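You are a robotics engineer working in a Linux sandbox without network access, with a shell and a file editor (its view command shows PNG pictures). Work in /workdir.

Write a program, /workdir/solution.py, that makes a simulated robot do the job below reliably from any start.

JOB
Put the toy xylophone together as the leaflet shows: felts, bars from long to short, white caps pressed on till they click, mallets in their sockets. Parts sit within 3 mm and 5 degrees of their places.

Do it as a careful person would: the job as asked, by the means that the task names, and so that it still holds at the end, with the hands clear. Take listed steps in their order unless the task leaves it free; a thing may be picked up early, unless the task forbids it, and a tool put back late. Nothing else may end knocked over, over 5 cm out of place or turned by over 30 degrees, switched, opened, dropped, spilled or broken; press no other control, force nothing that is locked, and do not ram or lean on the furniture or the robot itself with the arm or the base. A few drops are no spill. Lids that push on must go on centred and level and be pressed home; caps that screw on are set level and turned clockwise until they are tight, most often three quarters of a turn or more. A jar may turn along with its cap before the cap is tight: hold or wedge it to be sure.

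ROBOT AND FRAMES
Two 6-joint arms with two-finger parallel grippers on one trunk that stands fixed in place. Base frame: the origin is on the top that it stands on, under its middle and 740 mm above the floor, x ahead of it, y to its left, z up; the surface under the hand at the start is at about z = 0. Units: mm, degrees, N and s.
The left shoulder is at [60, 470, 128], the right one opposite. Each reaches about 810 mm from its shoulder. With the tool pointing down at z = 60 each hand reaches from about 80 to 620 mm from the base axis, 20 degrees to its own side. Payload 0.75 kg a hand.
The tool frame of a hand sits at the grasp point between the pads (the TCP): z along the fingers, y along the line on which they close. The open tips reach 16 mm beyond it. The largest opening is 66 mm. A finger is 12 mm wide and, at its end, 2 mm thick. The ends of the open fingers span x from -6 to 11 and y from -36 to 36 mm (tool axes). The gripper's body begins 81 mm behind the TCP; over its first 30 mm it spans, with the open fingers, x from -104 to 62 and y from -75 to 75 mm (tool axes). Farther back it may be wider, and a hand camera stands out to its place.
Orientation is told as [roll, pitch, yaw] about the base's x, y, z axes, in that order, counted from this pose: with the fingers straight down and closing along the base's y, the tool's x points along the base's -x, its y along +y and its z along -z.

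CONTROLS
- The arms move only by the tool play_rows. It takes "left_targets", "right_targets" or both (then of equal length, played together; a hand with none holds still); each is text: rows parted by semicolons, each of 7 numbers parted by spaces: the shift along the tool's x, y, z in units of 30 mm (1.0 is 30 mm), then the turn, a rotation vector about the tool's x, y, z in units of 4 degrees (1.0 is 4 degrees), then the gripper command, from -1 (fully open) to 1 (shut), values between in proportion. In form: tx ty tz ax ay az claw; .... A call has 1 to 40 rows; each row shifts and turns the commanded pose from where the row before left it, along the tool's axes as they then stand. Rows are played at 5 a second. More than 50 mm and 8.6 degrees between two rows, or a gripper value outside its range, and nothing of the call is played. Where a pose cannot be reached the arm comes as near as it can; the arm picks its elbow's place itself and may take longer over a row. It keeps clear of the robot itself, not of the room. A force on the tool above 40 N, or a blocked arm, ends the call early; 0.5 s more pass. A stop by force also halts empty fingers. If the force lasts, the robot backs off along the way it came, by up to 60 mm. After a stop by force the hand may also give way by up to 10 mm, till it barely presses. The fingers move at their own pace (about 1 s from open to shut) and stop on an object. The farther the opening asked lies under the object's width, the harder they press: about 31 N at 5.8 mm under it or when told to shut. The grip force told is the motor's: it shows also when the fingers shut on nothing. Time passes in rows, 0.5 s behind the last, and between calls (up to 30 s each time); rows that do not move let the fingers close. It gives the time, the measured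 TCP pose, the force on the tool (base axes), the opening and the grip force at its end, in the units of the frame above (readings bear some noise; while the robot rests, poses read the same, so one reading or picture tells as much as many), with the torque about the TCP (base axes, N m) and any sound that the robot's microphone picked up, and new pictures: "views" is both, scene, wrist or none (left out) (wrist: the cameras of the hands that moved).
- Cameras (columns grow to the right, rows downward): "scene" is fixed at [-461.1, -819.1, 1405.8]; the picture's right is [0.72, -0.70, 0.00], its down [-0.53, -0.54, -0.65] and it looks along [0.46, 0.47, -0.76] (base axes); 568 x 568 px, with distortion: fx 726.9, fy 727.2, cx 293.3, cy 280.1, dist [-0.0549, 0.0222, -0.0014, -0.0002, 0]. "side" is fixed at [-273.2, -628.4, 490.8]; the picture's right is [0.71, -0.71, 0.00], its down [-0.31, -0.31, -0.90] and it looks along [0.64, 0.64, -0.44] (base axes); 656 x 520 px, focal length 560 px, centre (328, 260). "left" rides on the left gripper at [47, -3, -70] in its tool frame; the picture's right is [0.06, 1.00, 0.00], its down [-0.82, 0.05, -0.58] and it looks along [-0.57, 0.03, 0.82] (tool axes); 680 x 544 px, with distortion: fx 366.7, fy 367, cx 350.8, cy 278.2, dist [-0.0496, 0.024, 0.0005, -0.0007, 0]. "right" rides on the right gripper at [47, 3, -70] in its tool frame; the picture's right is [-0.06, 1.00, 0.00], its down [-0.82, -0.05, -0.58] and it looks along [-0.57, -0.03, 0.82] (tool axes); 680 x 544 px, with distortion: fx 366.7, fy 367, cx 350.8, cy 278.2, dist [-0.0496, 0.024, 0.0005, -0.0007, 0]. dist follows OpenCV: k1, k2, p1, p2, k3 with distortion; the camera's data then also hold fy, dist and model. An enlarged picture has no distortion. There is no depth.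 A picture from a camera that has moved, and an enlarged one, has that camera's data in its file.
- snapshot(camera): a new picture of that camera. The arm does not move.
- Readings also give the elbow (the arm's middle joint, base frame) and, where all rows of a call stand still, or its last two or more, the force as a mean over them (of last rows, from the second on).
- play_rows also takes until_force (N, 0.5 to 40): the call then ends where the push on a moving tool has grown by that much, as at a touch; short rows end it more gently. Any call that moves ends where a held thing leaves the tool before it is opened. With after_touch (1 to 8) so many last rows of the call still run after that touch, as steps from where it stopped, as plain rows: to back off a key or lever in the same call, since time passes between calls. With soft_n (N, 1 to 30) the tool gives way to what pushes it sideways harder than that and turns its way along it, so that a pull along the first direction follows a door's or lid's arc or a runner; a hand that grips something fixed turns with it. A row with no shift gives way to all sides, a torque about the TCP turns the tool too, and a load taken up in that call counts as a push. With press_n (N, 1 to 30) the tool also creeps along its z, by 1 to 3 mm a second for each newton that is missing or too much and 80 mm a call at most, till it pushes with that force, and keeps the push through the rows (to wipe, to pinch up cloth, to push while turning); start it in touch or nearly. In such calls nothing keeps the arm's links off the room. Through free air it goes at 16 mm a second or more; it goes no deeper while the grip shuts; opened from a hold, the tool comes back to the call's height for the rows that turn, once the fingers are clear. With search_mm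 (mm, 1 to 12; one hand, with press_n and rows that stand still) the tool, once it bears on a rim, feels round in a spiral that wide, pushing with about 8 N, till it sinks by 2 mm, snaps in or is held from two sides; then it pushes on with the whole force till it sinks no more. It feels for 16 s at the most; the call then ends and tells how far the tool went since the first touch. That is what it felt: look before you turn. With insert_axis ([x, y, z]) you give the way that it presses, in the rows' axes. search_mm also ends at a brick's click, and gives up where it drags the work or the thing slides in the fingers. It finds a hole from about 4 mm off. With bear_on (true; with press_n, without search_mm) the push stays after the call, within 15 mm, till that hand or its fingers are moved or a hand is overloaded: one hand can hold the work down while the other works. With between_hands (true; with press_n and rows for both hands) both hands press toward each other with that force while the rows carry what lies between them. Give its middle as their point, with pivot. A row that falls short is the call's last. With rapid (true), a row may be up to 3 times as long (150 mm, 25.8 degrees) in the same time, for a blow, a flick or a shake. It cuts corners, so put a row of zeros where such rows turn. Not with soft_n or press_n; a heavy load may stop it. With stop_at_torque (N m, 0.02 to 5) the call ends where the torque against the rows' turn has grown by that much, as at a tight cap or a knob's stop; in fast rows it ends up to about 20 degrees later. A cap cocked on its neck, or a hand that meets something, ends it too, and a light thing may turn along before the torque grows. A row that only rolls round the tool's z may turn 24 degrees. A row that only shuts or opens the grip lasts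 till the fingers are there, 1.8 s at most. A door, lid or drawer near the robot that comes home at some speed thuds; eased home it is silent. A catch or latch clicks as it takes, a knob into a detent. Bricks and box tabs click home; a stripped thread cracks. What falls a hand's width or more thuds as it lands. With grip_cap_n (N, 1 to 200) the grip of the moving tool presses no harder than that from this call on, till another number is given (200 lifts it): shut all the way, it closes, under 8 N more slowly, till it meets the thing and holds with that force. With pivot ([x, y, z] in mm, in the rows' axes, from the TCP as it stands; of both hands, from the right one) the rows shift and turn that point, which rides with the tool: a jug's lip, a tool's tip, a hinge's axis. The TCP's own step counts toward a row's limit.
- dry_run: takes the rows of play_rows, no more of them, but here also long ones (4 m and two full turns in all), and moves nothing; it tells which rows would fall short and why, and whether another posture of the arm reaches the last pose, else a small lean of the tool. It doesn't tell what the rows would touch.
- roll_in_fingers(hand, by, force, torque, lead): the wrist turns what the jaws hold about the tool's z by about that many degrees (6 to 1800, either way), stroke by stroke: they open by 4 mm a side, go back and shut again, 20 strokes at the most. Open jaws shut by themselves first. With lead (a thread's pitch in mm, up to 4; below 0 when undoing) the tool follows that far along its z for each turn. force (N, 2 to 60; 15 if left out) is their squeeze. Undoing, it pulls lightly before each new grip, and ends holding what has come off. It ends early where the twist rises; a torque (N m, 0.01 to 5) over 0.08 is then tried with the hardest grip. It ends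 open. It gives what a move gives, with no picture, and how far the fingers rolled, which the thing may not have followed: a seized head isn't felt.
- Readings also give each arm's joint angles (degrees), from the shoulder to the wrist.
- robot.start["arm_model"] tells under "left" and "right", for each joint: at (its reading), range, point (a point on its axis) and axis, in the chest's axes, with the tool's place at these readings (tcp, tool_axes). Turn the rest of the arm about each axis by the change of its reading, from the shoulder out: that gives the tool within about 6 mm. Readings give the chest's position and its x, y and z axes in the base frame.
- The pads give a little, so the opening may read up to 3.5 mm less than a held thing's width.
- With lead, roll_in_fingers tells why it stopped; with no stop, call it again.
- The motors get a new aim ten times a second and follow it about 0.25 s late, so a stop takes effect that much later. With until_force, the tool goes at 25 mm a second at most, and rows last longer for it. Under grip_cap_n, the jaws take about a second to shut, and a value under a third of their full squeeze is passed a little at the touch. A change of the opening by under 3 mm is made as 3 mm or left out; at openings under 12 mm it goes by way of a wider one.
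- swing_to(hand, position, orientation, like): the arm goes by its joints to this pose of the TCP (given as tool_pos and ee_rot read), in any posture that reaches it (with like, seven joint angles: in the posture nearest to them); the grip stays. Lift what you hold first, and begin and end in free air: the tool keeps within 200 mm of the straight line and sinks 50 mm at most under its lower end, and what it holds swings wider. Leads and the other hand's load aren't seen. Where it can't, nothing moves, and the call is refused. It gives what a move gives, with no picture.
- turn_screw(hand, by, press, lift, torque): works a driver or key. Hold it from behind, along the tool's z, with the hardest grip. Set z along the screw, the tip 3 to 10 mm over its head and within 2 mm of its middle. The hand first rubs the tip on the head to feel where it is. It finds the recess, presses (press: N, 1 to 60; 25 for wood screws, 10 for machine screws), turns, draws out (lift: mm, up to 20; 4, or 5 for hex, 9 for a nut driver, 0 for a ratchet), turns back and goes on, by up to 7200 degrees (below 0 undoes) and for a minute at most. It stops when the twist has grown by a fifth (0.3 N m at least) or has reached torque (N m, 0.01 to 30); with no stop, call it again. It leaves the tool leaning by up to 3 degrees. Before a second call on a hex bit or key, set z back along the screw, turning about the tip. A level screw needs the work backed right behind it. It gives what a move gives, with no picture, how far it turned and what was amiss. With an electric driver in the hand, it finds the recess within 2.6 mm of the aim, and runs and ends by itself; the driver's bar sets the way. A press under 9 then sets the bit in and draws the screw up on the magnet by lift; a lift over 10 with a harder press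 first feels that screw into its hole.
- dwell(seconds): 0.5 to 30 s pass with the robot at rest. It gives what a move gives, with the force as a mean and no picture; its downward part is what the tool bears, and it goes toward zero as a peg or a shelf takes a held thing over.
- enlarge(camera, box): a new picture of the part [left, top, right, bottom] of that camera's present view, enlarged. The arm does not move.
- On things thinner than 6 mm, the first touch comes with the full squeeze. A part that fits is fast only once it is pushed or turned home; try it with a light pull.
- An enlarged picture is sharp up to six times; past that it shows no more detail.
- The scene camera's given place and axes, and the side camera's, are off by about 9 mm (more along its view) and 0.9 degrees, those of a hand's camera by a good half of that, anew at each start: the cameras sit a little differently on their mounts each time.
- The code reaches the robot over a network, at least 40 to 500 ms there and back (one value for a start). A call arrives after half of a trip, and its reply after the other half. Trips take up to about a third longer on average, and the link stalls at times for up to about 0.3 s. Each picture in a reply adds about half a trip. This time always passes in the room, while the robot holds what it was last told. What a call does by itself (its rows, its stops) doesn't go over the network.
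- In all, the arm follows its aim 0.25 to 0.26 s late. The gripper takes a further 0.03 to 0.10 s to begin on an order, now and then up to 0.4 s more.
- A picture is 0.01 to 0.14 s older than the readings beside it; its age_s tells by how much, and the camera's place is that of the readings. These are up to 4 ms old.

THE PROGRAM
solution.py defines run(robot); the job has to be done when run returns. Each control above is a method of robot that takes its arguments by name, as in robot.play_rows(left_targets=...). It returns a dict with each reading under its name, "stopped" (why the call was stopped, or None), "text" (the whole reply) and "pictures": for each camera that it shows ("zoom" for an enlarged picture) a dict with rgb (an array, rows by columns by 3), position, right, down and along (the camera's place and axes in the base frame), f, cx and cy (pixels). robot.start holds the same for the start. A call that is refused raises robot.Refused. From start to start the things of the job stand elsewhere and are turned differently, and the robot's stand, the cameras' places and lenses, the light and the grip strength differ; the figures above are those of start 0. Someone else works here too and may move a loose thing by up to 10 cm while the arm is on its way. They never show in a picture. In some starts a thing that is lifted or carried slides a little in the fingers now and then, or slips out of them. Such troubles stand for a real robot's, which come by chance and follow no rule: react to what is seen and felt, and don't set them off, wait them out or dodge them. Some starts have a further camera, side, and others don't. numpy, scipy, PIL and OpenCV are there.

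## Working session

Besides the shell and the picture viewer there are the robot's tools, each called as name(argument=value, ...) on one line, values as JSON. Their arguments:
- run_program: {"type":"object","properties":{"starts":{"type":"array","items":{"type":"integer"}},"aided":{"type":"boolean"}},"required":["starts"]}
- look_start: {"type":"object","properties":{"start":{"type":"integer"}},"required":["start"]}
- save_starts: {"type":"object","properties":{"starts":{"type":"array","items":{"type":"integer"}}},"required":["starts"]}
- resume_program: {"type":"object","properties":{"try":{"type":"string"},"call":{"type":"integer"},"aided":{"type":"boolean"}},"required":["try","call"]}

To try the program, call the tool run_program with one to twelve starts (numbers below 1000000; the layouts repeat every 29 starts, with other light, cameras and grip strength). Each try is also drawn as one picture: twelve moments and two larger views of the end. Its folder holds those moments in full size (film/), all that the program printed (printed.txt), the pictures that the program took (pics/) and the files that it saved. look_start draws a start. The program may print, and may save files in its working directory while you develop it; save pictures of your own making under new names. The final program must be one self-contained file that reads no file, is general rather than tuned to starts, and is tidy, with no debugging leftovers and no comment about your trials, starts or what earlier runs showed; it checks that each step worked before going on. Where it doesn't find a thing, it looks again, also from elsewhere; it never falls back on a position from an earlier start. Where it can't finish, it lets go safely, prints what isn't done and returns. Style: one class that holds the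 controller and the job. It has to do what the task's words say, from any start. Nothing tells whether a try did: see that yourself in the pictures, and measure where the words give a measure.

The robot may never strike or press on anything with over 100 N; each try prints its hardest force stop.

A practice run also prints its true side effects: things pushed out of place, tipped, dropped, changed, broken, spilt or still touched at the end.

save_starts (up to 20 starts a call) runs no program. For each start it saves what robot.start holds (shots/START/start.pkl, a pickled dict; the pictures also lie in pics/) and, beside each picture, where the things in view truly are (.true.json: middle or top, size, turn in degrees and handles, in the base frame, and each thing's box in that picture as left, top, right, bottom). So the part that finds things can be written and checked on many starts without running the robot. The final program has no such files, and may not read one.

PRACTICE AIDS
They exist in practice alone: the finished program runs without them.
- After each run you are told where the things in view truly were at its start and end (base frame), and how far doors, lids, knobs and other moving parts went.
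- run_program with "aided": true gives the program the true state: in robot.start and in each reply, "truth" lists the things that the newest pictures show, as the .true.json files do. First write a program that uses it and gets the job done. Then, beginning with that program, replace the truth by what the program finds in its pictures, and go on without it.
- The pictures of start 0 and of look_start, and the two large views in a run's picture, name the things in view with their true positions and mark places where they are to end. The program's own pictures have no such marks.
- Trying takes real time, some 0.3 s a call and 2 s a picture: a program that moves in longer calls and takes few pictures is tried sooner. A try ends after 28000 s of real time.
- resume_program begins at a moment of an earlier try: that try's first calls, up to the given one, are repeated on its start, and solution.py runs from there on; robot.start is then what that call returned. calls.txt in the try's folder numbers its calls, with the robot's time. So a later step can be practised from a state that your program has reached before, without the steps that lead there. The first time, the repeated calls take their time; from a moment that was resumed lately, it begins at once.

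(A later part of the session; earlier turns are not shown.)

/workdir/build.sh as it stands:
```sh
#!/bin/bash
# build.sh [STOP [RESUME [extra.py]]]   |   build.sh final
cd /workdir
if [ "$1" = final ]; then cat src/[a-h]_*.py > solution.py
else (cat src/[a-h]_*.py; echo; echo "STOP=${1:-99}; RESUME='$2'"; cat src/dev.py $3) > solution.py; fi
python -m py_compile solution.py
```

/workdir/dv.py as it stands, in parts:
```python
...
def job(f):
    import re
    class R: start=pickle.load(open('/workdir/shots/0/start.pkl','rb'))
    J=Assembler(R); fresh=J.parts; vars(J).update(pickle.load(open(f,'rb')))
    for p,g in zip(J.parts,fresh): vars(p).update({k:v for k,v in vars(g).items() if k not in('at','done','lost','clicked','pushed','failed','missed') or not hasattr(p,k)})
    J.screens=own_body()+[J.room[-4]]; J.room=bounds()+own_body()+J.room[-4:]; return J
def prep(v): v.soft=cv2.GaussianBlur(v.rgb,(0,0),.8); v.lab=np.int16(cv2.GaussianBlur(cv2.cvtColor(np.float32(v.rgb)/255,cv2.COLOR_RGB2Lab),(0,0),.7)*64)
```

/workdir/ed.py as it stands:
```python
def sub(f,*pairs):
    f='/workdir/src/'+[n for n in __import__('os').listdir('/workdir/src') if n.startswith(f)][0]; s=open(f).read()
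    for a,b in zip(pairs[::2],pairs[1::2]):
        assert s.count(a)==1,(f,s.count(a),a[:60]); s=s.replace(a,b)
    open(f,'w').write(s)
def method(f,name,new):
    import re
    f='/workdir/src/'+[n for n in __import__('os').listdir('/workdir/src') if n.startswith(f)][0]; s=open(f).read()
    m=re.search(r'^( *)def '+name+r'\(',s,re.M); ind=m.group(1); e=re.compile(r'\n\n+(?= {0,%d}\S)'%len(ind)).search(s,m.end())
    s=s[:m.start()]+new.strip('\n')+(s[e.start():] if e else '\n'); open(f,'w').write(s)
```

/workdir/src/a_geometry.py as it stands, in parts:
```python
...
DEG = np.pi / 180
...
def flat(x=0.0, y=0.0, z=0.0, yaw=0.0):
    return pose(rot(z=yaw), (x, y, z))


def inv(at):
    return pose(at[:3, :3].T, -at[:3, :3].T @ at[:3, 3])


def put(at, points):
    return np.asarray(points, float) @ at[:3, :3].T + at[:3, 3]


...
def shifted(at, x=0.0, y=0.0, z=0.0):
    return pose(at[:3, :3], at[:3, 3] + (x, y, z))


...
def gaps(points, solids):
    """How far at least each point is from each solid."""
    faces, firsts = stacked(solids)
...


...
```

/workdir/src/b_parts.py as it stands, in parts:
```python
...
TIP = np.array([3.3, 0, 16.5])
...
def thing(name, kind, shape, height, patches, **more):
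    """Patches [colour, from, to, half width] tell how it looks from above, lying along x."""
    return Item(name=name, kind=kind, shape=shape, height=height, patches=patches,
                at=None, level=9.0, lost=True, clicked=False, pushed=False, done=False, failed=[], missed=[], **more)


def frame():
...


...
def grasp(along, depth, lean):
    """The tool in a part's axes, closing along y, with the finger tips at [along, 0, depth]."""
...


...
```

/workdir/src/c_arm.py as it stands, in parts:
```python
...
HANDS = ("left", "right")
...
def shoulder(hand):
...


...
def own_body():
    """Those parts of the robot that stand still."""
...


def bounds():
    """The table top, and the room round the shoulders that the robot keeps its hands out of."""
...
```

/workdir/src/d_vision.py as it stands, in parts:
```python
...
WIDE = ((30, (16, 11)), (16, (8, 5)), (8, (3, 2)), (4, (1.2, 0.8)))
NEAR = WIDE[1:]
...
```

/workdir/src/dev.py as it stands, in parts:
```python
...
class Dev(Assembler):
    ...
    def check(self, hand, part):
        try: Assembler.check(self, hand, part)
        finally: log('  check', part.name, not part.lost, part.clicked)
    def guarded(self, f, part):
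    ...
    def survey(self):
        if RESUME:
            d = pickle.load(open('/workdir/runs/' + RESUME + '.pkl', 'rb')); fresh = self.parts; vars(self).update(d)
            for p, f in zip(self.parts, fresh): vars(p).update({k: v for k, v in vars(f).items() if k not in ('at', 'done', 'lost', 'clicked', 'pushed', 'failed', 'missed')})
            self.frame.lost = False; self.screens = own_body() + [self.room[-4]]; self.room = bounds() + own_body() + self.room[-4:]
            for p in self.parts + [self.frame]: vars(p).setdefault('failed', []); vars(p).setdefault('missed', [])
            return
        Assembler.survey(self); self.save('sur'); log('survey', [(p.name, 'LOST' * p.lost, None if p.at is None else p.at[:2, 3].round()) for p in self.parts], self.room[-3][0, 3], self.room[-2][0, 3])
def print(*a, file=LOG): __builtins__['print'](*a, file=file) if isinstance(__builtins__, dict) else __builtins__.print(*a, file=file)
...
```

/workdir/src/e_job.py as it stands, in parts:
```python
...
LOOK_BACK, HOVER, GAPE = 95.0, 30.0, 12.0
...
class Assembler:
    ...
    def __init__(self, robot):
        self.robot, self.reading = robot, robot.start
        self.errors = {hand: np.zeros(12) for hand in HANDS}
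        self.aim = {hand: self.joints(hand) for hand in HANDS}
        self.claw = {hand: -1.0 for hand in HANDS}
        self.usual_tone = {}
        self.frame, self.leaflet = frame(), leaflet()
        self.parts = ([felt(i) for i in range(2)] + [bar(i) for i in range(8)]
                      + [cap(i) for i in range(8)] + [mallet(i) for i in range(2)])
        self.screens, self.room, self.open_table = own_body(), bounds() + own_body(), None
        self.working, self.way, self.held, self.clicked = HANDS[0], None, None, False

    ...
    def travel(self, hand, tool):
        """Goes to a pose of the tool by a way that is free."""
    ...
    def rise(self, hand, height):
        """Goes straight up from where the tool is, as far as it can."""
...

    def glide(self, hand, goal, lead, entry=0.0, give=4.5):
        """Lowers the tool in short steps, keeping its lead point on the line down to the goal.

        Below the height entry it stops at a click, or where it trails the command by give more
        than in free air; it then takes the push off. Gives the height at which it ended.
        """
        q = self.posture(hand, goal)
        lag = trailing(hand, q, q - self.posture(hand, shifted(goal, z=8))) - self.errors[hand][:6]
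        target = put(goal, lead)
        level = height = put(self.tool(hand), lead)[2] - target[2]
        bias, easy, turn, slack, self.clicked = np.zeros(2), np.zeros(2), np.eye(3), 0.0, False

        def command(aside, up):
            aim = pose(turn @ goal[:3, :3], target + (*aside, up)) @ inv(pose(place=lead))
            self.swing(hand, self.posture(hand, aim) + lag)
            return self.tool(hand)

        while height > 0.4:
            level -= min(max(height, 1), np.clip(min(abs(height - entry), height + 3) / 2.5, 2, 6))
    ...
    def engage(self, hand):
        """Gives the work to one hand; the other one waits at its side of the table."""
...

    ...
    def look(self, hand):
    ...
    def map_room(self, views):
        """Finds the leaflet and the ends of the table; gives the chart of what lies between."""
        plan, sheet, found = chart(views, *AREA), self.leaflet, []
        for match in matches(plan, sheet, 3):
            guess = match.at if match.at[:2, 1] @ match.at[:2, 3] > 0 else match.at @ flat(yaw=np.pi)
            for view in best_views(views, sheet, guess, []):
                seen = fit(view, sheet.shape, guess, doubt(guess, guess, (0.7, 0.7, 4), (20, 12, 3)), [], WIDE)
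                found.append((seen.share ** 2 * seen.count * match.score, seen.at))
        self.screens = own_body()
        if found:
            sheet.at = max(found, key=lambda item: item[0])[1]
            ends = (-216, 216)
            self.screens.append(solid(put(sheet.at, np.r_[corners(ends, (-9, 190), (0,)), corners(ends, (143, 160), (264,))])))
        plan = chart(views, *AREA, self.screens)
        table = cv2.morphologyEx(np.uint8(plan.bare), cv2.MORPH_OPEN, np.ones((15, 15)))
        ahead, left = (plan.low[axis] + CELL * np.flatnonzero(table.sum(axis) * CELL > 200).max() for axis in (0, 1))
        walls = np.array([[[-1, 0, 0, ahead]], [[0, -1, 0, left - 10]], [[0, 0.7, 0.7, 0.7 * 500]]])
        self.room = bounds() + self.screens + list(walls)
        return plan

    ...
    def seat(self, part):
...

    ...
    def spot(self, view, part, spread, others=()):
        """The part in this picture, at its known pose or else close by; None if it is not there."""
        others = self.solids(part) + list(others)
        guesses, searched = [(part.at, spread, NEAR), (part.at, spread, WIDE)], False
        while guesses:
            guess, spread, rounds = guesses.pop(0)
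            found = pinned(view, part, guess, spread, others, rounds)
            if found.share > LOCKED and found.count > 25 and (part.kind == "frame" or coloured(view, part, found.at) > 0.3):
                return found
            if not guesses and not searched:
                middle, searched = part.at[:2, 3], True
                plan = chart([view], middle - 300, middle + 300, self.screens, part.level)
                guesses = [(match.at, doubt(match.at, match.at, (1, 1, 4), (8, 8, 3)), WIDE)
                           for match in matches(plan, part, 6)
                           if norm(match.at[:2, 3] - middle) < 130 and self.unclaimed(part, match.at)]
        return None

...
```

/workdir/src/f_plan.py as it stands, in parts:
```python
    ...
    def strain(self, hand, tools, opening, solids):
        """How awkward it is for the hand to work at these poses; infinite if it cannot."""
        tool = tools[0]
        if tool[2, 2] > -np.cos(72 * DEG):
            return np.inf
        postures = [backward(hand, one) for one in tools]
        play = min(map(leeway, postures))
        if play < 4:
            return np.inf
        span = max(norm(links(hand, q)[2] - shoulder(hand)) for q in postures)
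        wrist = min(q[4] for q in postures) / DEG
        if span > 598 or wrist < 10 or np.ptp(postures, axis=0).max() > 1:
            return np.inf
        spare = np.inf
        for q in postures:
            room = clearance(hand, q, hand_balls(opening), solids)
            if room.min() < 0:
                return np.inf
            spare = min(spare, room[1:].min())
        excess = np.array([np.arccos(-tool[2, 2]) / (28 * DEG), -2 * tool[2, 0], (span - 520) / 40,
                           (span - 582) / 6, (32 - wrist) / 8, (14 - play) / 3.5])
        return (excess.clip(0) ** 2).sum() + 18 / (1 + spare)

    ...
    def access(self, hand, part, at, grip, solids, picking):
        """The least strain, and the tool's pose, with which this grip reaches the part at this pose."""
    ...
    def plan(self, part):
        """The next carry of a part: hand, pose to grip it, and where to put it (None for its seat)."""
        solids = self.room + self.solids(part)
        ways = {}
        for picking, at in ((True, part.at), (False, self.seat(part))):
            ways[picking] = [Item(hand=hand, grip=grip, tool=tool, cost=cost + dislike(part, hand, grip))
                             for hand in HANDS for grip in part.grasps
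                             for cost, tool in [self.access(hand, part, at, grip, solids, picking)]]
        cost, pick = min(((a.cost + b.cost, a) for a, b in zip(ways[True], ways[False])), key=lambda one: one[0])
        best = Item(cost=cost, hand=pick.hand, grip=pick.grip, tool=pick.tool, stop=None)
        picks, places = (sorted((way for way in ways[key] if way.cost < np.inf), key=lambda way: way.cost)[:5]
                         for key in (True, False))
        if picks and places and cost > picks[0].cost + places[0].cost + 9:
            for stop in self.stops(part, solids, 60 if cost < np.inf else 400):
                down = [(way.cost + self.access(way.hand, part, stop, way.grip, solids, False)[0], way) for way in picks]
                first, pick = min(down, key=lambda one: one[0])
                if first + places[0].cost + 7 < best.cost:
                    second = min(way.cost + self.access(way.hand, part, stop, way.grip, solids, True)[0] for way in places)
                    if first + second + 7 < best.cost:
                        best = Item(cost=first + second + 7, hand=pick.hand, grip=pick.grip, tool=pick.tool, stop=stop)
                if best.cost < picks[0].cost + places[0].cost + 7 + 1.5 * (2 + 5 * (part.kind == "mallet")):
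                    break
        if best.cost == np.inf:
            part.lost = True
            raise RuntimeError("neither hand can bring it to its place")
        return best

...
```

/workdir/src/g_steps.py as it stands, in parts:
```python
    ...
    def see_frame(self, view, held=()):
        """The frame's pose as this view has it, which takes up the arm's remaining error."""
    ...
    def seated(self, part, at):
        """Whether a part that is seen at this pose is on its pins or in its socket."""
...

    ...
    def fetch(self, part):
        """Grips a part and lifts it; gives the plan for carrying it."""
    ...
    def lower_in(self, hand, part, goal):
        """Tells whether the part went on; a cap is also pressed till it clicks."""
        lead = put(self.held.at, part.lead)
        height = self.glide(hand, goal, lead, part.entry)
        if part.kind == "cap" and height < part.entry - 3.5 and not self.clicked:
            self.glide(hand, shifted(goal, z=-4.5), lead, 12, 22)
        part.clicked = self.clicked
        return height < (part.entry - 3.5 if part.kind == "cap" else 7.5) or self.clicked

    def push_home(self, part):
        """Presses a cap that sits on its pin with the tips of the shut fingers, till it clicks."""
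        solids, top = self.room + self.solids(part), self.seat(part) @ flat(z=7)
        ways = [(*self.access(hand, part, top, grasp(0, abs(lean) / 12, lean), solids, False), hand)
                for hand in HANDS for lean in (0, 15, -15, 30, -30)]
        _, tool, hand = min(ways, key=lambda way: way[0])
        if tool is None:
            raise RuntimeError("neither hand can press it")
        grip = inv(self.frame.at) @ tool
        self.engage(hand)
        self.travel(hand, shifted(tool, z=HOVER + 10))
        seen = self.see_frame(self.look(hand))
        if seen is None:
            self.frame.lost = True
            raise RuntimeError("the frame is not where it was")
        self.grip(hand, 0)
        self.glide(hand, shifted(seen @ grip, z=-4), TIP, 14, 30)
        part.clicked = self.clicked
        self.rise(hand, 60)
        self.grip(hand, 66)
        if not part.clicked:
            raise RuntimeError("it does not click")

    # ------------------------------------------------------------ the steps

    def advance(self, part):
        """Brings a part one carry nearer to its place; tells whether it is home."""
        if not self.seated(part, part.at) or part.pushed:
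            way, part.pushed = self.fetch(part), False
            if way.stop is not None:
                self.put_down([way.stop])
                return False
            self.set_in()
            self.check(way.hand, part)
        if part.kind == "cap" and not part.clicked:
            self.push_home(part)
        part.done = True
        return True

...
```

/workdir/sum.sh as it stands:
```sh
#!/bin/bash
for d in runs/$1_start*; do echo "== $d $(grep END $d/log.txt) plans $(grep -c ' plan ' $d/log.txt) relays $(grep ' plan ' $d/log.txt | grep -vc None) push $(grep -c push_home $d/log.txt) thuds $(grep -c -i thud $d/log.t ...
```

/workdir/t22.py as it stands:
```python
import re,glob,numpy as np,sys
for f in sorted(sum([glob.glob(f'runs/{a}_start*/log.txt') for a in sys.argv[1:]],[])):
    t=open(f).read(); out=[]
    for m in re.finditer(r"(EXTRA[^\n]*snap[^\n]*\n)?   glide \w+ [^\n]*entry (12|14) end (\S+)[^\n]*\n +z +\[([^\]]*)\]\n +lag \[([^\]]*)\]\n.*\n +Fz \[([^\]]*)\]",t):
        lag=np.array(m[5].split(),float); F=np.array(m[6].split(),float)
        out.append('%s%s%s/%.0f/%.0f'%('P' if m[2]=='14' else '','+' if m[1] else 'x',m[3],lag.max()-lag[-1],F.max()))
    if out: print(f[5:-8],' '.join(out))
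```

```bash
cd /workdir && python - <<'E'
from ed import *
sub('f_plan','np.arccos(-tool[2, 2]) / (28 * DEG)','np.arccos(min(1, -tool[2, 2])) / (28 * DEG)',
 '''        solids = self.room + self.solids(part)
        ways = {}
''','''        for wall in self.walls:
            wall[0, 3] += max(0, 26 - gaps(put(part.at, part.balls[:, :3]), [wall]).min())
        solids, ways = self.room + self.solids(part), {}
''')
sub('e_job','''        walls = np.array([[[-1, 0, 0, ahead]], [[0, -1, 0, left - 10]], [[0, 0.7, 0.7, 0.7 * 500]]])
        self.room = bounds() + self.screens + list(walls)
''','''        self.walls = list(np.array([[[-1, 0, 0, ahead]], [[0, -1, 0, left - 10]], [[0, 0.7, 0.7, 0.7 * 500]]]))
        self.room = bounds() + self.screens + self.walls
''',
'self.screens, self.room, self.open_table = own_body(), bounds() + own_body(), None','self.screens, self.walls, self.room, self.open_table = own_body(), [], bounds() + own_body(), None',
'bias, easy, turn, slack, self.clicked = np.zeros(2), np.zeros(2), np.eye(3), 0.0, False','bias, easy, turn, slack = np.zeros(2), np.zeros(2), np.eye(3), 0.0',
'''        guesses, searched = [(part.at, spread, NEAR), (part.at, spread, WIDE)], False
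''','''        guesses, searched = [(part.at, spread, NEAR), (part.at, spread, WIDE)], False
        guesses += [(part.at @ flat(y=aside), spread, NEAR) for aside in (-8, 8)]
''')
sub('b_parts','clicked=False, pushed=False, ','pushes=0, ')
method('g_steps','push_home','''
    def push_home(self, part):
        """Presses a cap that sits on its pin with the tips of the shut fingers, till it clicks.

        The tips creep away from the shoulder under load, so their long side is laid that way.
        """
        solids, top, ways = self.room + self.solids(part), put(self.seat(part), (0, 0, 7)), []
        tips = Item(turns=[flat(yaw=yaw * DEG) for yaw in (0, 160, -160)], width=part.width, entry=part.entry)
        for hand, lean in product(HANDS, (0, 15, -15, 30, -30)):
            x, y, _ = top - shoulder(hand)
            aim = flat(*top, np.arctan2(y, x)) @ flat((-1, 1, -3)[part.pushes])
            ways.append((*self.access(hand, tips, aim, grasp(0, abs(lean) / 12, lean), solids, False), hand))
        part.pushes += 1
        _, tool, hand = min(ways, key=lambda way: way[0])
        if tool is None:
            raise RuntimeError("neither hand can press it")
        grip = inv(self.frame.at) @ tool
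        self.engage(hand)
        self.travel(hand, shifted(tool, z=HOVER + 10))
        seen = self.see_frame(self.look(hand))
        if seen is None:
            self.frame.lost = True
            raise RuntimeError("the frame is not where it was")
        self.grip(hand, 0)
        self.glide(hand, shifted(seen @ grip, z=-4), TIP, 14, 30)
        self.rise(hand, 60)
        self.grip(hand, 66)
        if not self.clicked:
            raise RuntimeError("it does not click")
''')
sub('g_steps','''        part.clicked = self.clicked
        return height <''','''        return height <''',
'''        if not self.seated(part, part.at) or part.pushed:
            way, part.pushed = self.fetch(part), False
''','''        if not self.seated(part, part.at) or part.pushes > 2 and not self.clicked:
            part.pushes, self.clicked = 0, False
            way = self.fetch(part)
''','if part.kind == "cap" and not part.clicked:','if part.kind == "cap" and not self.clicked:',
'''        part.done = True
''','''        part.done, self.clicked = True, False
''',
'''        lead = put(self.held.at, part.lead)
''','''        lead, self.clicked = put(self.held.at, part.lead), False
''')
sub('dev','not part.lost, part.clicked)','not part.lost, self.clicked)',"'clicked', 'pushed', ","'pushes', ",
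"self.room = bounds() + own_body() + self.room[-4:]","self.room = bounds() + own_body() + self.room[-4:]; self.walls = self.room[-3:]",
"vars(p).setdefault('failed', []);","vars(p).setdefault('pushes', 0); vars(p).setdefault('failed', []);")
E
sed -i "s/'clicked','pushed',/'pushes',/; s/J.room=bounds()+own_body()+J.room\[-4:\];/J.room=bounds()+own_body()+J.room[-4:]; J.walls=J.room[-3:];/" dv.py
cat > t26.py <<'E'
from dv import *
J=job('runs/028_start43/t0733.pkl'); p=J.parts[11]; p.lost=False
w=J.plan(p); print(w.hand,w.cost,w.stop,w.tool, J.room[-3])
E
python t26.py; grep -B12 "pick_out frame" runs/028_start33/log.txt | cut -c1-160; python vw.py 0.8 1 028_start33:48
```

```text
left 7.478016026948501 None [[  0.84   0.26   0.48 645.27]
 [  0.22  -0.97   0.13 359.13]
 [  0.5    0.    -0.87  19.14]
 [  0.     0.     0.     1.  ]] [[ -1.   0.   0. 682.]]
   237 play_rows claw -0.09 w 36.4 F [-2.0, 9.8, -1.2] [177.6  13.4 112.8]
   fit 47 part  3 share 0.83 n 281 d [ 0.   0.2 -0.1] [ 0.2  0.3 -0.1] sd [0.39 0.22 0.05 0.1  0.05 0.25]
   glide left [181.2   9.   21.5] entry 0 end -0.1 miss [0.3 0.5] ang [-0.    0.02  0.21] q [-75.   31.2  84.7  -0.9  63.4  42.5]
      z  [20.2 14.5  8.1  5.2  3.   1.  -0.1]
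      lag [-2.7 -2.4 -3.  -2.7 -2.8 -2.8 -2.9]
      xy [0.6 0.5 0.4 0.5 0.7 0.6 0.6]
      Fz [4.8 3.7 4.  4.7 4.5 3.4 3.9]
   247 play_rows claw 1.00 w 23.0 F [1.3, -2.7, 5.0] [181.5   9.4  21.1]
   fit 48 part  3 share 0.83 n 271 d [ 0.3  0.4 -0.1] [-0.3 -0.2 -0.5] sd [0.62 0.16 0.04 0.09 0.05 0.16]
   fit 48 part  4 share 0.83 n 274 d [ 0.7  0.4 -0.1] [-0.3 -0.1 -0.5] sd [0.97 0.16 0.04 0.09 0.06 0.17]
   fit 48 frame 3 share 0.46 n 158 d [-0.4  0.1 -0.3] [ 0.7 -1.3 -0.8] sd [0.19 0.15 0.12 0.12 0.16 0.36]
   fit 48 frame 4 share 0.47 n 160 d [-0.9  0.1 -0.2] [ 0.7 -1.4 -0.6] sd [0.28 0.19 0.14 0.13 0.16 0.41]
  pick_out frame [49, 50, 51, 52] True (array([345.6, 122.3,   0.9]), array([-0., -0.,  1.]))
```

View /workdir/v/m.png

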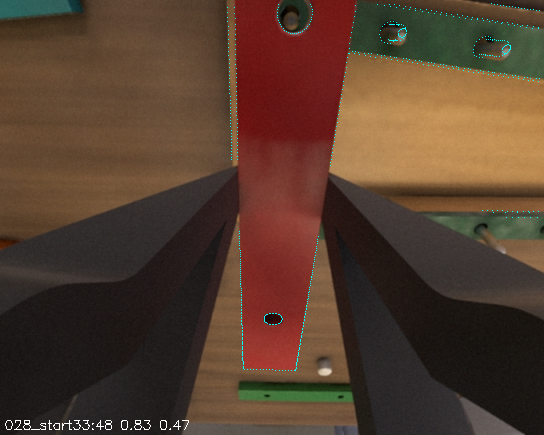

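```bash
cd /workdir && ./build.sh && echo ok
```

```text
ok
```

run_program(starts=[72,36,38,39,42,44])

```text
start 72: the program ran to its end; ended at 1225 s after 1162 calls; force stops 0; side effects: none; picture: runs/029_start72/film.png
truly, at the start (base frame, mm): xylophone frame middle [280.0, -12.0, 28.0], turned -90.0 degrees; felt strip middle [412.0, 11.0, 13.0], turned -87.0 degrees; felt strip middle [459.0, 13.0, 13.0], turned -87.0 degrees; red xylophone bar middle [269.0, -355.0, 5.0], turned -93.0 degrees; orange xylophone bar middle [319.0, 288.0, 5.0], turned -82.0 degrees; yellow xylophone bar middle [172.0, -337.0, 5.0], turned -88.0 degrees; green xylophone bar middle [27.0, 328.0, 5.0], turned 22.0 degrees; teal xylophone bar middle [278.0, 452.0, 5.0], turned -15.0 degrees; blue xylophone bar middle [52.0, -146.0, 5.0], turned -12.0 degrees; purple xylophone bar middle [166.0, 24.0, 5.0], turned -98.0 degrees; pink xylophone bar middle [332.0, -409.0, 5.0], turned -72.0 degrees; wooden mallet middle [421.0, -290.0, 15.0], turned -177.0 degrees; wooden mallet middle [465.0, -288.0, 15.0], turned 3.0 degrees; pin cap middle [457.0, 322.0, 7.0], turned -101.0 degrees; pin cap middle [391.0, 381.0, 7.0], turned -75.0 degrees; pin cap middle [257.0, 316.0, 7.0], turned 24.0 degrees
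truly, at the end (base frame, mm): xylophone frame middle [280.0, -12.0, 28.0], turned -90.0 degrees; felt strip middle [241.0, 1.0, 33.0], turned -87.0 degrees; felt strip middle [320.0, 3.0, 33.0], turned -93.0 degrees; red xylophone bar middle [281.0, 135.0, 40.0], turned 180.0 degrees; orange xylophone bar middle [281.0, 97.0, 40.0], turned 180.0 degrees; yellow xylophone bar middle [280.0, 60.0, 40.0], turned 0.0 degrees; green xylophone bar middle [281.0, 22.0, 40.0], turned 0.0 degrees; teal xylophone bar middle [280.0, -17.0, 40.0], turned -180.0 degrees; blue xylophone bar middle [280.0, -55.0, 40.0], turned 180.0 degrees; purple xylophone bar middle [279.0, -92.0, 40.0], turned 0.0 degrees; pink xylophone bar middle [280.0, -131.0, 40.0], turned 180.0 degrees; wooden mallet middle [256.0, -171.0, 89.0], turned 81.0 degrees; wooden mallet middle [304.0, -170.0, 89.0], turned 114.0 degrees; pin cap middle [239.0, 22.0, 53.0], turned 180.0 degrees; pin cap middle [232.0, 136.0, 53.0], turned -152.0 degrees; pin cap middle [241.0, -16.0, 53.0], turned 145.0 degrees
done 20

start 36: the program ran to its end; ended at 1837 s after 1289 calls; force stops 0; side effects: none; picture: runs/029_start36/film.png
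truly, at the start (base frame, mm): xylophone frame middle [342.0, 13.0, 28.0], turned -92.0 degrees; felt strip middle [451.0, 20.0, 13.0], turned -86.0 degrees; felt strip middle [499.0, 23.0, 13.0], turned -86.0 degrees; red xylophone bar middle [273.0, -324.0, 5.0], turned 113.0 degrees; orange xylophone bar middle [360.0, 324.0, 5.0], turned 58.0 degrees; yellow xylophone bar middle [180.0, -314.0, 5.0], turned -91.0 degrees; green xylophone bar middle [199.0, 361.0, 5.0], turned -168.0 degrees; teal xylophone bar middle [605.0, 390.0, 5.0], turned 6.0 degrees; blue xylophone bar middle [173.0, 7.0, 5.0], turned -132.0 degrees; purple xylophone bar middle [181.0, 141.0, 5.0], turned -109.0 degrees; pink xylophone bar middle [412.0, -298.0, 5.0], turned -109.0 degrees; wooden mallet middle [507.0, -265.0, 15.0], turned 176.0 degrees; wooden mallet middle [552.0, -268.0, 15.0], turned -4.0 degrees; pin cap middle [281.0, 462.0, 7.0], turned 112.0 degrees; pin cap middle [450.0, 291.0, 7.0], turned 109.0 degrees; pin cap middle [197.0, 260.0, 7.0], turned -165.0 degrees
truly, at the end (base frame, mm): xylophone frame middle [342.0, 13.0, 28.0], turned -92.0 degrees; felt strip middle [303.0, 28.0, 33.0], turned -89.0 degrees; felt strip middle [383.0, 26.0, 33.0], turned -95.0 degrees; red xylophone bar middle [347.0, 159.0, 40.0], turned 179.0 degrees; orange xylophone bar middle [345.0, 122.0, 40.0], turned 178.0 degrees; yellow xylophone bar middle [344.0, 83.0, 40.0], turned -2.0 degrees; green xylophone bar middle [344.0, 46.0, 40.0], turned -2.0 degrees; teal xylophone bar middle [343.0, 7.0, 40.0], turned -1.0 degrees; blue xylophone bar middle [342.0, -31.0, 40.0], turned 179.0 degrees; purple xylophone bar middle [340.0, -68.0, 40.0], turned 178.0 degrees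; pink xylophone bar middle [338.0, -107.0, 40.0], turned 178.0 degrees; wooden mallet middle [311.0, -146.0, 89.0], turned 80.0 degrees; wooden mallet middle [362.0, -145.0, 89.0], turned 111.0 degrees; pin cap middle [300.0, 123.0, 53.0], turned -130.0 degrees; pin cap middle [303.0, 9.0, 53.0], turned 74.0 degrees; pin cap middle [304.0, -29.0, 53.0], turned -69.0 degrees
done 20

start 38: the program ran to its end; ended at 1090 s after 1092 calls; force stops 0; side effects: none; picture: runs/029_start38/film.png
truly, at the start (base frame, mm): xylophone frame middle [295.0, -5.0, 28.0], turned -93.0 degrees; felt strip middle [406.0, -10.0, 13.0], turned -90.0 degrees; felt strip middle [454.0, -10.0, 13.0], turned -90.0 degrees; red xylophone bar middle [246.0, -299.0, 5.0], turned -92.0 degrees; orange xylophone bar middle [409.0, 415.0, 5.0], turned -173.0 degrees; yellow xylophone bar middle [155.0, -59.0, 5.0], turned -108.0 degrees; green xylophone bar middle [166.0, 330.0, 5.0], turned -177.0 degrees; teal xylophone bar middle [538.0, 219.0, 5.0], turned 177.0 degrees; blue xylophone bar middle [88.0, -199.0, 5.0], turned 94.0 degrees; purple xylophone bar middle [334.0, 302.0, 5.0], turned 131.0 degrees; pink xylophone bar middle [302.0, -329.0, 5.0], turned -82.0 degrees; wooden mallet middle [414.0, -282.0, 15.0], turned -176.0 degrees; wooden mallet middle [459.0, -278.0, 15.0], turned 4.0 degrees; pin cap middle [457.0, 325.0, 7.0], turned 143.0 degrees; pin cap middle [192.0, 245.0, 7.0], turned 87.0 degrees; pin cap middle [-3.0, 180.0, 7.0], turned 70.0 degrees
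truly, at the end (base frame, mm): xylophone frame middle [296.0, -5.0, 28.0], turned -93.0 degrees; felt strip middle [257.0, 11.0, 33.0], turned -90.0 degrees; felt strip middle [336.0, 6.0, 33.0], turned -96.0 degrees; red xylophone bar middle [304.0, 142.0, 40.0], turned 176.0 degrees; orange xylophone bar middle [302.0, 104.0, 40.0], turned -3.0 degrees; yellow xylophone bar middle [300.0, 66.0, 40.0], turned -3.0 degrees; green xylophone bar middle [297.0, 28.0, 40.0], turned -3.0 degrees; teal xylophone bar middle [295.0, -10.0, 40.0], turned 177.0 degrees; blue xylophone bar middle [293.0, -49.0, 40.0], turned -3.0 degrees; purple xylophone bar middle [290.0, -86.0, 40.0], turned -3.0 degrees; pink xylophone bar middle [288.0, -124.0, 40.0], turned 177.0 degrees; wooden mallet middle [262.0, -162.0, 89.0], turned 79.0 degrees; wooden mallet middle [310.0, -165.0, 89.0], turned 109.0 degrees; pin cap middle [256.0, 68.0, 53.0], turned 140.0 degrees; pin cap middle [256.0, -8.0, 53.0], turned -125.0 degrees; pin cap middle [256.0, -84.0, 53.0], turned -24.0 degrees
done 20

start 39: the program ran to its end; ended at 1188 s after 1107 calls; force stops 0; side effects: none; picture: runs/029_start39/film.png
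truly, at the start (base frame, mm): xylophone frame middle [280.0, -12.0, 28.0], turned -90.0 degrees; felt strip middle [406.0, -10.0, 13.0], turned -90.0 degrees; felt strip middle [454.0, -10.0, 13.0], turned -90.0 degrees; red xylophone bar middle [65.0, -268.0, 5.0], turned -94.0 degrees; orange xylophone bar middle [294.0, 289.0, 5.0], turned -90.0 degrees; yellow xylophone bar middle [355.0, -344.0, 5.0], turned -91.0 degrees; green xylophone bar middle [26.0, 266.0, 5.0], turned 18.0 degrees; teal xylophone bar middle [366.0, 306.0, 5.0], turned -72.0 degrees; blue xylophone bar middle [137.0, -179.0, 5.0], turned -79.0 degrees; purple xylophone bar middle [108.0, 62.0, 5.0], turned -128.0 degrees; pink xylophone bar middle [265.0, -354.0, 5.0], turned -124.0 degrees; wooden mallet middle [414.0, -318.0, 15.0], turned -177.0 degrees; wooden mallet middle [458.0, -316.0, 15.0], turned 3.0 degrees; pin cap middle [203.0, 250.0, 7.0], turned 23.0 degrees; pin cap middle [581.0, 417.0, 7.0], turned 6.0 degrees; pin cap middle [383.0, 161.0, 7.0], turned -36.0 degrees
truly, at the end (base frame, mm): xylophone frame middle [280.0, -12.0, 28.0], turned -90.0 degrees; felt strip middle [241.0, 1.0, 33.0], turned -87.0 degrees; felt strip middle [322.0, 2.0, 33.0], turned -93.0 degrees; red xylophone bar middle [281.0, 135.0, 40.0], turned 180.0 degrees; orange xylophone bar middle [280.0, 97.0, 40.0], turned -180.0 degrees; yellow xylophone bar middle [280.0, 59.0, 40.0], turned 180.0 degrees; green xylophone bar middle [280.0, 21.0, 40.0], turned 0.0 degrees; teal xylophone bar middle [280.0, -17.0, 40.0], turned 0.0 degrees; blue xylophone bar middle [280.0, -56.0, 40.0], turned -180.0 degrees; purple xylophone bar middle [281.0, -94.0, 40.0], turned -1.0 degrees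; pink xylophone bar middle [280.0, -132.0, 40.0], turned 0.0 degrees; wooden mallet middle [257.0, -171.0, 89.0], turned 81.0 degrees; wooden mallet middle [305.0, -171.0, 89.0], turned 113.0 degrees; pin cap middle [239.0, 21.0, 53.0], turned -158.0 degrees; pin cap middle [232.0, 135.0, 53.0], turned -85.0 degrees; pin cap middle [245.0, -93.0, 53.0], turned 158.0 degrees
done 20

start 42: the program ran to its end; ended at 1317 s after 1081 calls; force stops 0; side effects: none; picture: runs/029_start42/film.png
truly, at the start (base frame, mm): xylophone frame middle [313.0, 32.0, 28.0], turned -94.0 degrees; felt strip middle [456.0, 40.0, 13.0], turned -90.0 degrees; felt strip middle [504.0, 40.0, 13.0], turned -90.0 degrees; red xylophone bar middle [308.0, -285.0, 5.0], turned -81.0 degrees; orange xylophone bar middle [337.0, 388.0, 5.0], turned -81.0 degrees; yellow xylophone bar middle [94.0, -215.0, 5.0], turned 52.0 degrees; green xylophone bar middle [218.0, 365.0, 5.0], turned -177.0 degrees; teal xylophone bar middle [571.0, 348.0, 5.0], turned 76.0 degrees; blue xylophone bar middle [224.0, -283.0, 5.0], turned -95.0 degrees; purple xylophone bar middle [149.0, -30.0, 5.0], turned 82.0 degrees; pink xylophone bar middle [391.0, -313.0, 5.0], turned 118.0 degrees; wooden mallet middle [490.0, -272.0, 15.0], turned 162.0 degrees; wooden mallet middle [532.0, -286.0, 15.0], turned -18.0 degrees; pin cap middle [323.0, 498.0, 7.0], turned 122.0 degrees; pin cap middle [435.0, 262.0, 7.0], turned 16.0 degrees; pin cap middle [247.0, 270.0, 7.0], turned 115.0 degrees
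truly, at the end (base frame, mm): xylophone frame middle [313.0, 32.0, 28.0], turned -94.0 degrees; felt strip middle [274.0, 48.0, 33.0], turned -91.0 degrees; felt strip middle [355.0, 43.0, 33.0], turned -97.0 degrees; red xylophone bar middle [323.0, 179.0, 40.0], turned -4.0 degrees; orange xylophone bar middle [320.0, 141.0, 40.0], turned 176.0 degrees; yellow xylophone bar middle [318.0, 103.0, 40.0], turned 176.0 degrees; green xylophone bar middle [316.0, 65.0, 40.0], turned -4.0 degrees; teal xylophone bar middle [313.0, 27.0, 40.0], turned 177.0 degrees; blue xylophone bar middle [310.0, -11.0, 40.0], turned -4.0 degrees; purple xylophone bar middle [307.0, -49.0, 40.0], turned -4.0 degrees; pink xylophone bar middle [305.0, -86.0, 40.0], turned -4.0 degrees; wooden mallet middle [278.0, -125.0, 89.0], turned 76.0 degrees; wooden mallet middle [327.0, -128.0, 89.0], turned 109.0 degrees; pin cap middle [275.0, 182.0, 53.0], turned 119.0 degrees; pin cap middle [273.0, -8.0, 53.0], turned -155.0 degrees; pin cap middle [274.0, 30.0, 53.0], turned -69.0 degrees
done 20

start 44: the program ran to its end; ended at 1312 s after 1146 calls; force stops 0; side effects: none; picture: runs/029_start44/film.png
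truly, at the start (base frame, mm): xylophone frame middle [342.0, 118.0, 28.0], turned -91.0 degrees; felt strip middle [444.0, 114.0, 13.0], turned -93.0 degrees; felt strip middle [492.0, 112.0, 13.0], turned -93.0 degrees; red xylophone bar middle [263.0, -173.0, 5.0], turned -75.0 degrees; orange xylophone bar middle [451.0, 469.0, 5.0], turned 155.0 degrees; yellow xylophone bar middle [410.0, -153.0, 5.0], turned -86.0 degrees; green xylophone bar middle [230.0, 524.0, 5.0], turned 161.0 degrees; teal xylophone bar middle [506.0, 614.0, 5.0], turned -135.0 degrees; blue xylophone bar middle [145.0, -138.0, 5.0], turned 64.0 degrees; purple xylophone bar middle [183.0, 270.0, 5.0], turned 96.0 degrees; pink xylophone bar middle [357.0, -206.0, 5.0], turned -95.0 degrees; wooden mallet middle [475.0, -192.0, 15.0], turned -168.0 degrees; wooden mallet middle [519.0, -182.0, 15.0], turned 12.0 degrees; pin cap middle [602.0, 568.0, 7.0], turned 111.0 degrees; pin cap middle [455.0, 354.0, 7.0], turned -149.0 degrees; pin cap middle [590.0, 510.0, 7.0], turned -164.0 degrees
truly, at the end (base frame, mm): xylophone frame middle [342.0, 117.0, 28.0], turned -91.0 degrees; felt strip middle [302.0, 131.0, 33.0], turned 93.0 degrees; felt strip middle [384.0, 131.0, 33.0], turned -94.0 degrees; red xylophone bar middle [344.0, 263.0, 40.0], turned 179.0 degrees; orange xylophone bar middle [342.0, 226.0, 40.0], turned -1.0 degrees; yellow xylophone bar middle [343.0, 188.0, 40.0], turned -1.0 degrees; green xylophone bar middle [342.0, 150.0, 40.0], turned -1.0 degrees; teal xylophone bar middle [342.0, 112.0, 40.0], turned 180.0 degrees; blue xylophone bar middle [340.0, 74.0, 40.0], turned 179.0 degrees; purple xylophone bar middle [342.0, 37.0, 40.0], turned 180.0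 degrees; pink xylophone bar middle [340.0, -2.0, 40.0], turned 179.0 degrees; wooden mallet middle [316.0, -41.0, 89.0], turned 82.0 degrees; wooden mallet middle [364.0, -41.0, 89.0], turned 115.0 degrees; pin cap middle [295.0, 265.0, 53.0], turned 45.0 degrees; pin cap middle [304.0, 75.0, 53.0], turned 158.0 degrees; pin cap middle [297.0, 227.0, 53.0], turned 105.0 degrees
done 20
```

```bash
cd /workdir && ./sum.sh 029; python t22.py 029
```

```text
== runs/029_start36 END call 1289 done 20 plans 24 relays 3 push 5 thuds 0
TROUBLE cap 6 call 1013 pic 114 it does not click
TROUBLE cap 6 call 1046 pic 115 it does not click
== runs/029_start38 END call 1092 done 20 plans 22 relays 1 push 0 thuds 0
== runs/029_start39 END call 1107 done 20 plans 23 relays 1 push 0 thuds 0
== runs/029_start42 END call 1081 done 20 plans 23 relays 2 push 0 thuds 0
== runs/029_start44 END call 1146 done 20 plans 23 relays 1 push 2 thuds 0
TROUBLE green bar call 372 pic 59 stopped: stopped (left hand): the held thing left the tool; the commanded pose is now the measured one
  pick_out green bar [60, 61, 62, 63] True (([221.3, 526.5,   5.7]), ([-0.,  0.,  1.]))
TROUBLE purple bar call 546 pic 78 stopped: stopped (left hand): the held thing left the tool; the commanded pose is now the measured one
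  pick_out purple bar [79, 80, 81, 82] True (([175.3, 273. ,   5.4]), ([ 0., -0.,  1.]))
== runs/029_start72 END call 1162 done 20 plans 22 relays 1 push 1 thuds 0
TROUBLE red bar call 318 pic 52 it is not seen in its place
  pick_out frame [53, 54, 55, 56] True (([280.1,  -9. ,  -0.3]), ([-0., -0.,  1.]))
  pick_out red bar [57, 58, 59, 60] True (([280.9, 137.1,  37.6]), ([0., 0., 1.]))
029_start36 +3.4/7/21 +2.7/7/20 x-0.5/0/20 P+3.1/12/22 +2.5/10/19 +2.4/6/16 x1.2/22/22 Px2.6/26/34 Px2.9/28/34 P+3.3/11/19 x0.2/0/19 P+3.4/14/25 +0.1/8/19
029_start38 +4.9/10/24 +3.0/10/25 +3.3/8/20 +3.0/10/20 +3.6/13/20 +4.0/15/21 +4.8/12/15 +3.4/7/21
029_start39 +2.5/9/24 +1.4/10/23 +4.5/10/19 +1.7/12/21 +4.5/6/14 +3.1/8/23 +2.6/6/21
029_start42 +3.1/5/17 +2.4/6/19 +3.3/7/20 +2.9/10/24 +2.8/10/20 +2.1/6/14 +4.1/8/12 +2.9/7/19
029_start44 +3.7/5/19 +2.0/3/14 +1.1/7/22 +0.6/7/18 +1.9/6/15 x0.0/0/20 P+3.5/11/22 x0.4/0/19 P+3.3/14/23 +0.7/14/19
029_start72 +4.7/4/14 +6.2/7/17 +5.1/6/17 +3.4/13/23 +4.5/9/18 +5.2/12/18 x2.9/24/24 P+2.8/13/25 +2.6/6/19
```

```bash
cd /workdir && awk '/PART 15 /,/PART 16 /' runs/029_start36/log.txt | grep -v -E "play_rows|recover|^cap" | tail -n +13 | cut -c1-150; grep PART runs/029_start38/log.txt | awk '{printf "%s:%s ", $2, $(NF-3)}'
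```

```text
   fit 112 frame 1 share 0.66 n 170 d [-0.  -0.  -0.1] [-0.4  0.2 -0.3] sd [0.16 0.14 0.05 0.12 0.14 0.18]
   glide left [293.2 -23.1  67.7] entry 9 end 0.9 miss [0.1 0.3] ang [ 0.07 -0.08 -0.08] q [-67.6  30.9  75.6   7.7  55.7 156.8]
      z  [27.4 21.6 18.1 17.2 13.5 11.1  8.9  7.3  5.2  3.4  1.2  1.2  0.9  0.9  0.9  0.9]
      lag [-7.9 -7.7 -6.1 -3.4 -3.8 -4.2 -4.4 -4.  -4.1 -3.9 -3.9 -2.6 -1.7 -0.7  0.3 -4.2]
      xy [2.  1.2 0.6 0.2 0.3 0.3 0.3 0.6 0.5 0.4 0.5 0.4 0.8 0.9 1.  1. ]
      Fz [ 2.2  3.6  3.5  3.6  3.5  4.2  2.1  4.1  5.5  3.6  3.7  5.2  7.2  9.1 10.7  5.8]
   glide left [293.2 -23.1  63.2] entry 12 end 1.2 miss [ 0.5 -0.8] ang [-0.27 -0.32  0.12] q [-67.6  31.3  76.5   8.   54.  156.2]
      z  [5.4 5.4 5.3 4.8 4.3 2.4 2.4 2.1 1.1 1.1 1.1 1.1 1.  1.2]
      lag [-0.9  1.7  4.2  6.4  8.8  9.8 11.9 13.8 14.9 16.  17.1 18.2 19.2 -3.3]
      xy [0.9 0.9 1.  1.5 1.8 2.4 2.5 2.8 2.9 2.9 3.  3.1 3.2 1.9]
      Fz [ 4.2  9.5 13.4 16.1 16.9 17.6 19.6 19.1 20.3 20.1 20.8 20.8 22.3  0.9]
   fit 113 frame 3 share 0.67 n 624 d [ 0.2  0.  -0.1] [-0.1 -0.4  0.6] sd [0.12 0.09 0.04 0.06 0.09 0.12]
   fit 113 frame 1 share 0.63 n 166 d [-0. -0.  0.] [-0.5 -0.1 -0.5] sd [0.16 0.13 0.06 0.13 0.14 0.26]
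   fit 113 part  3 share 0.86 n 88 d [0.  0.1 0. ] [ 0.1 -0.3  1.4] sd [1.1  1.1  1.49 0.17 0.17 1.53]
  check cap 6 True False
  push_home cap 6
   fit 114 frame 3 share 0.69 n 569 d [-0.  0.  0.] [ 0.6 -0.8 -0.1] sd [0.13 0.09 0.05 0.11 0.1  0.22]
   fit 114 frame 1 share 0.69 n 246 d [ 0.  -0.1 -0. ] [-0.6 -0.1  0.2] sd [0.15 0.11 0.07 0.2  0.16 0.33]
   glide right [296.3 -32.2  72.7] entry 14 end 2.6 miss [1.3 0.1] ang [0.03 0.04 0.11] q [ 61.3  31.1  71.8  -0.2  76.3 161. ]
      z  [32.5 27.8 22.2 17.  16.6 15.5 13.7 10.5  9.6  7.6  4.6  3.   3.   3.   3.   3.   3.   2.9  2.9  2.9  2.9  2.8  2.6]
      lag [-4.5 -3.2 -3.3 -5.3 -3.7 -2.8 -2.6 -3.8 -2.7 -2.7 -3.1 -1.7  0.7  3.1  5.5  8.  10.4 12.7 15.  17.4 19.8 22.  -3.9]
      xy [0.6 0.8 0.6 1.7 0.8 0.8 1.3 1.1 0.9 0.9 0.8 0.9 1.1 1.2 1.2 1.4 1.5 1.5 1.6 1.6 1.6 1.6 0.7]
      Fz [ 3.5  4.2  4.4  1.4  4.3  5.2  4.8  4.2  5.1  4.4  4.7 10.1 13.8 14.8 17.1 18.4 20.3 23.4 26.3 28.1 32.9 34.4  2.4]
TROUBLE cap 6 call 1013 pic 114 it does not click
  push_home cap 6
   fit 115 frame 3 share 0.71 n 580 d [-0.  0.  0.] [ 0.5  0.5 -0. ] sd [0.13 0.09 0.05 0.11 0.1  0.22]
   fit 115 frame 1 share 0.71 n 253 d [-0.  -0.1 -0. ] [-0.6 -0.1  0.2] sd [0.15 0.11 0.07 0.21 0.15 0.33]
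   glide right [297.7 -30.4  72.7] entry 14 end 2.9 miss [-0.2  0.1] ang [ 0.1  -0.02 -0.05] q [ 61.4  31.3  71.2  -0.1  76.6 161.2]
      z  [34.3 28.2 22.2 18.7 16.8 14.9 12.8 10.9  8.6  6.9  3.9  2.8  2.8  2.7  2.9  2.9  2.8  2.8  2.8  2.8  2.9  2.9  2.9  2.9]
      lag [-2.5 -2.6 -2.9 -3.1 -3.  -2.9 -3.  -2.9 -3.2 -2.8 -3.  -1.3  1.   3.3  5.8  8.1 10.4 12.8 15.1 17.4 19.8 22.1 24.5 -3. ]
      xy [0.2 0.4 0.6 0.6 0.7 0.2 0.3 0.1 0.1 0.3 0.1 0.4 0.4 0.6 2.  2.1 2.1 2.2 2.1 2.2 2.2 2.3 2.3 0.7]
      Fz [ 4.1  4.   3.8  4.5  4.6  3.9  4.   4.2  5.   3.9  4.3  6.8  8.3 11.6 14.7 18.4 20.  21.9 24.7 26.4 29.6 31.9 34.   3.1]
TROUBLE cap 6 call 1046 pic 115 it does not click
  push_home cap 6
   fit 116 frame 3 share 0.63 n 477 d [-0.4 -0.  -0.1] [ 0.3  0.1 -0.4] sd [0.12 0.1  0.04 0.08 0.09 0.16]
   fit 116 frame 1 share 0.64 n 132 d [-0.  0.  0.] [-0.6 -0.2  0.3] sd [0.15 0.14 0.08 0.22 0.15 0.35]
   EXTRA 1071 {'heard': 'snap'}
   glide right [294.2 -32.5  72.7] entry 14 end 3.3 miss [-0.1 -0.4] ang [-0.08  0.09 -0.03] q [  61.5   30.9   72.3    0.2   76.3 -158.7]
      z  [32.6 26.5 22.  19.  13.3 12.5 11.3  9.8  8.4  6.3  3.3  3.2  2.9  2.9  2.9  2.9  3.3]
      lag [-3.  -3.1 -2.6 -2.4 -6.1 -4.9 -4.1 -3.6 -3.  -2.8 -2.8 -0.3  1.8  4.2  6.6  9.  -2. ]
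      xy [0.8 0.7 0.3 0.1 0.4 0.4 0.1 0.3 0.5 0.3 0.2 0.5 1.5 1.8 1.7 1.8 1.1]
      Fz [ 4.2  4.   2.5  4.   2.4  3.6  2.9  3.8  4.3  3.8  3.6  9.9 12.8 15.5 17.  19.4  2.6]
PART 16 cap 7 call 1075 t 1536.1 00:56:52
17:111 0:151 1:194 2:237 3:322 4:362 5:407 6:449 7:490 8:534 9:578 10:621 11:669 12:711 13:752 14:794 15:843 16:908 17:958 18:1002 19:1048 
```

```bash
cd /workdir && grep -h -B2 -A2 "TROUBLE.*left the tool" runs/029_start44/log.txt | grep -v -E "^(green|purple)" | cut -c1-130; grep -h -E "fit .* part  4" runs/02[789]*/log.txt | awk '{gsub(/[][]/," "); if ($6>0.6 && ($13>3||$13<-3||$11>4||$11<-4)) print}' | cut -c1-100 | head -20
```

```text
   369 play_rows claw 1.00 w 23.0 F [-0.3, -0.7, 4.0] [221.6 525.1  19.9]
   EXTRA 372 {'stopped': 'stopped (left hand): the held thing left the tool; the commanded pose is now the measured one', 'stopped
TROUBLE green bar call 372 pic 59 stopped: stopped (left hand): the held thing left the tool; the commanded pose is now the measur
  recover True 0.0 [221.1 524.8  89.4]
--
   543 play_rows claw 1.00 w 23.0 F [-0.6, -0.4, 4.0] [177.3 271.6  18.8]
   EXTRA 546 {'stopped': 'stopped (left hand): the held thing left the tool; the commanded pose is now the measured one', 'stopped
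TROUBLE purple bar call 546 pic 78 stopped: stopped (left hand): the held thing left the tool; the commanded pose is now the measu
  recover True 0.0 [176.9 271.9  88.2]
   fit 64 part  4 share 0.82 n 255 d   0.4 -1.   0.4    3.4  0.9 -1.7  sd  1.01 0.24 0.05 0.07 0.08 
   fit 65 part  4 share 0.82 n 259 d   0.6  4.6 -0.4   -3.9 -0.9  1.4  sd  1.01 0.26 0.05 0.08 0.08 
   fit 65 part  4 share 0.82 n 259 d   0.5 -5.4 -0.3   -3.9 -1.   0.3  sd  1.02 0.26 0.05 0.08 0.08 
   fit 65 part  4 share 0.82 n 260 d   0.6 14.6 -0.4   -3.7 -0.9  2.5  sd  1.01 0.26 0.05 0.08 0.08 
   fit 65 part  4 share 0.81 n 258 d    0.4 -17.3  -0.2   -3.6 -1.  -1.   sd  1.02 0.26 0.05 0.08 0.
   fit 115 part  4 share 0.65 n 51 d  -2.   5.9 -0.    -0.7 -1.3  4.6  sd  1.68 3.51 1.48 0.74 0.4  
   fit 51 part  4 share 0.86 n 253 d   0.   0.  -0.1   -17.2 -11.2  -0.2  sd  0.4  0.36 0.1  0.19 0.
   fit 135 part  4 share 0.80 n 207 d  -0.   4.3 -0.1   -1.   0.1 -0.7  sd  1.49 0.6  0.06 2.23 0.04
   fit 63 part  4 share 0.86 n 391 d   0.2  0.2 -0.2    14.1 -10.8   0.1  sd  0.36 0.31 0.08 0.19 0.
   fit 125 part  4 share 0.68 n 149 d  0.2 1.8 0.3   -9.5 -0.3  2.7  sd  1.49 0.86 0.1  4.31 0.08 0.
   fit 54 part  4 share 0.85 n 268 d   0.1 -9.2  0.1    0.3 -0.8 -2.4  sd  1.04 0.22 0.05 0.08 0.08 
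   fit 54 part  4 share 0.85 n 268 d    0.1 -21.2   0.1    0.5 -0.8 -1.1  sd  1.07 0.22 0.05 0.08 0.
   fit 59 part  4 share 0.77 n 250 d  0.4 5.8 0.7   -0.5 -0.3 -4.7  sd  1.14 0.26 0.06 0.15 0.09 0.3
   fit 121 part  4 share 0.61 n 115 d   0.  -2.5  1.2   -3.5 -0.2 -0.4  sd  1.49 1.42 0.23 4.52 0.13
   fit 121 part  4 share 0.68 n 131 d  -0.  11.6  0.1   -1.9  0.2 -1.8  sd  1.49 1.01 0.17 3.79 0.1 
   fit 72 part  4 share 0.83 n 268 d  0.1 0.1 0.5    3.1  1.5 -0.   sd  1.   0.21 0.05 0.07 0.07 0.1
   fit 73 part  4 share 0.82 n 264 d   0.3  4.9 -0.2   -3.4 -1.8  2.1  sd  1.01 0.22 0.05 0.08 0.07 
   fit 73 part  4 share 0.82 n 265 d   0.2 -5.1 -0.2   -3.8 -1.8  1.   sd  1.01 0.22 0.05 0.08 0.07 
   fit 130 part  4 share 0.86 n 250 d   0.  -0.  -0.2    3.3 -5.7 -0.2  sd  0.4  0.39 0.1  1.39 0.08
   fit 78 part  4 share 0.67 n 134 d  -0.2  3.4  0.8   -3.3 -0.7  5.3  sd  1.13 0.33 0.1  0.38 0.07 
```

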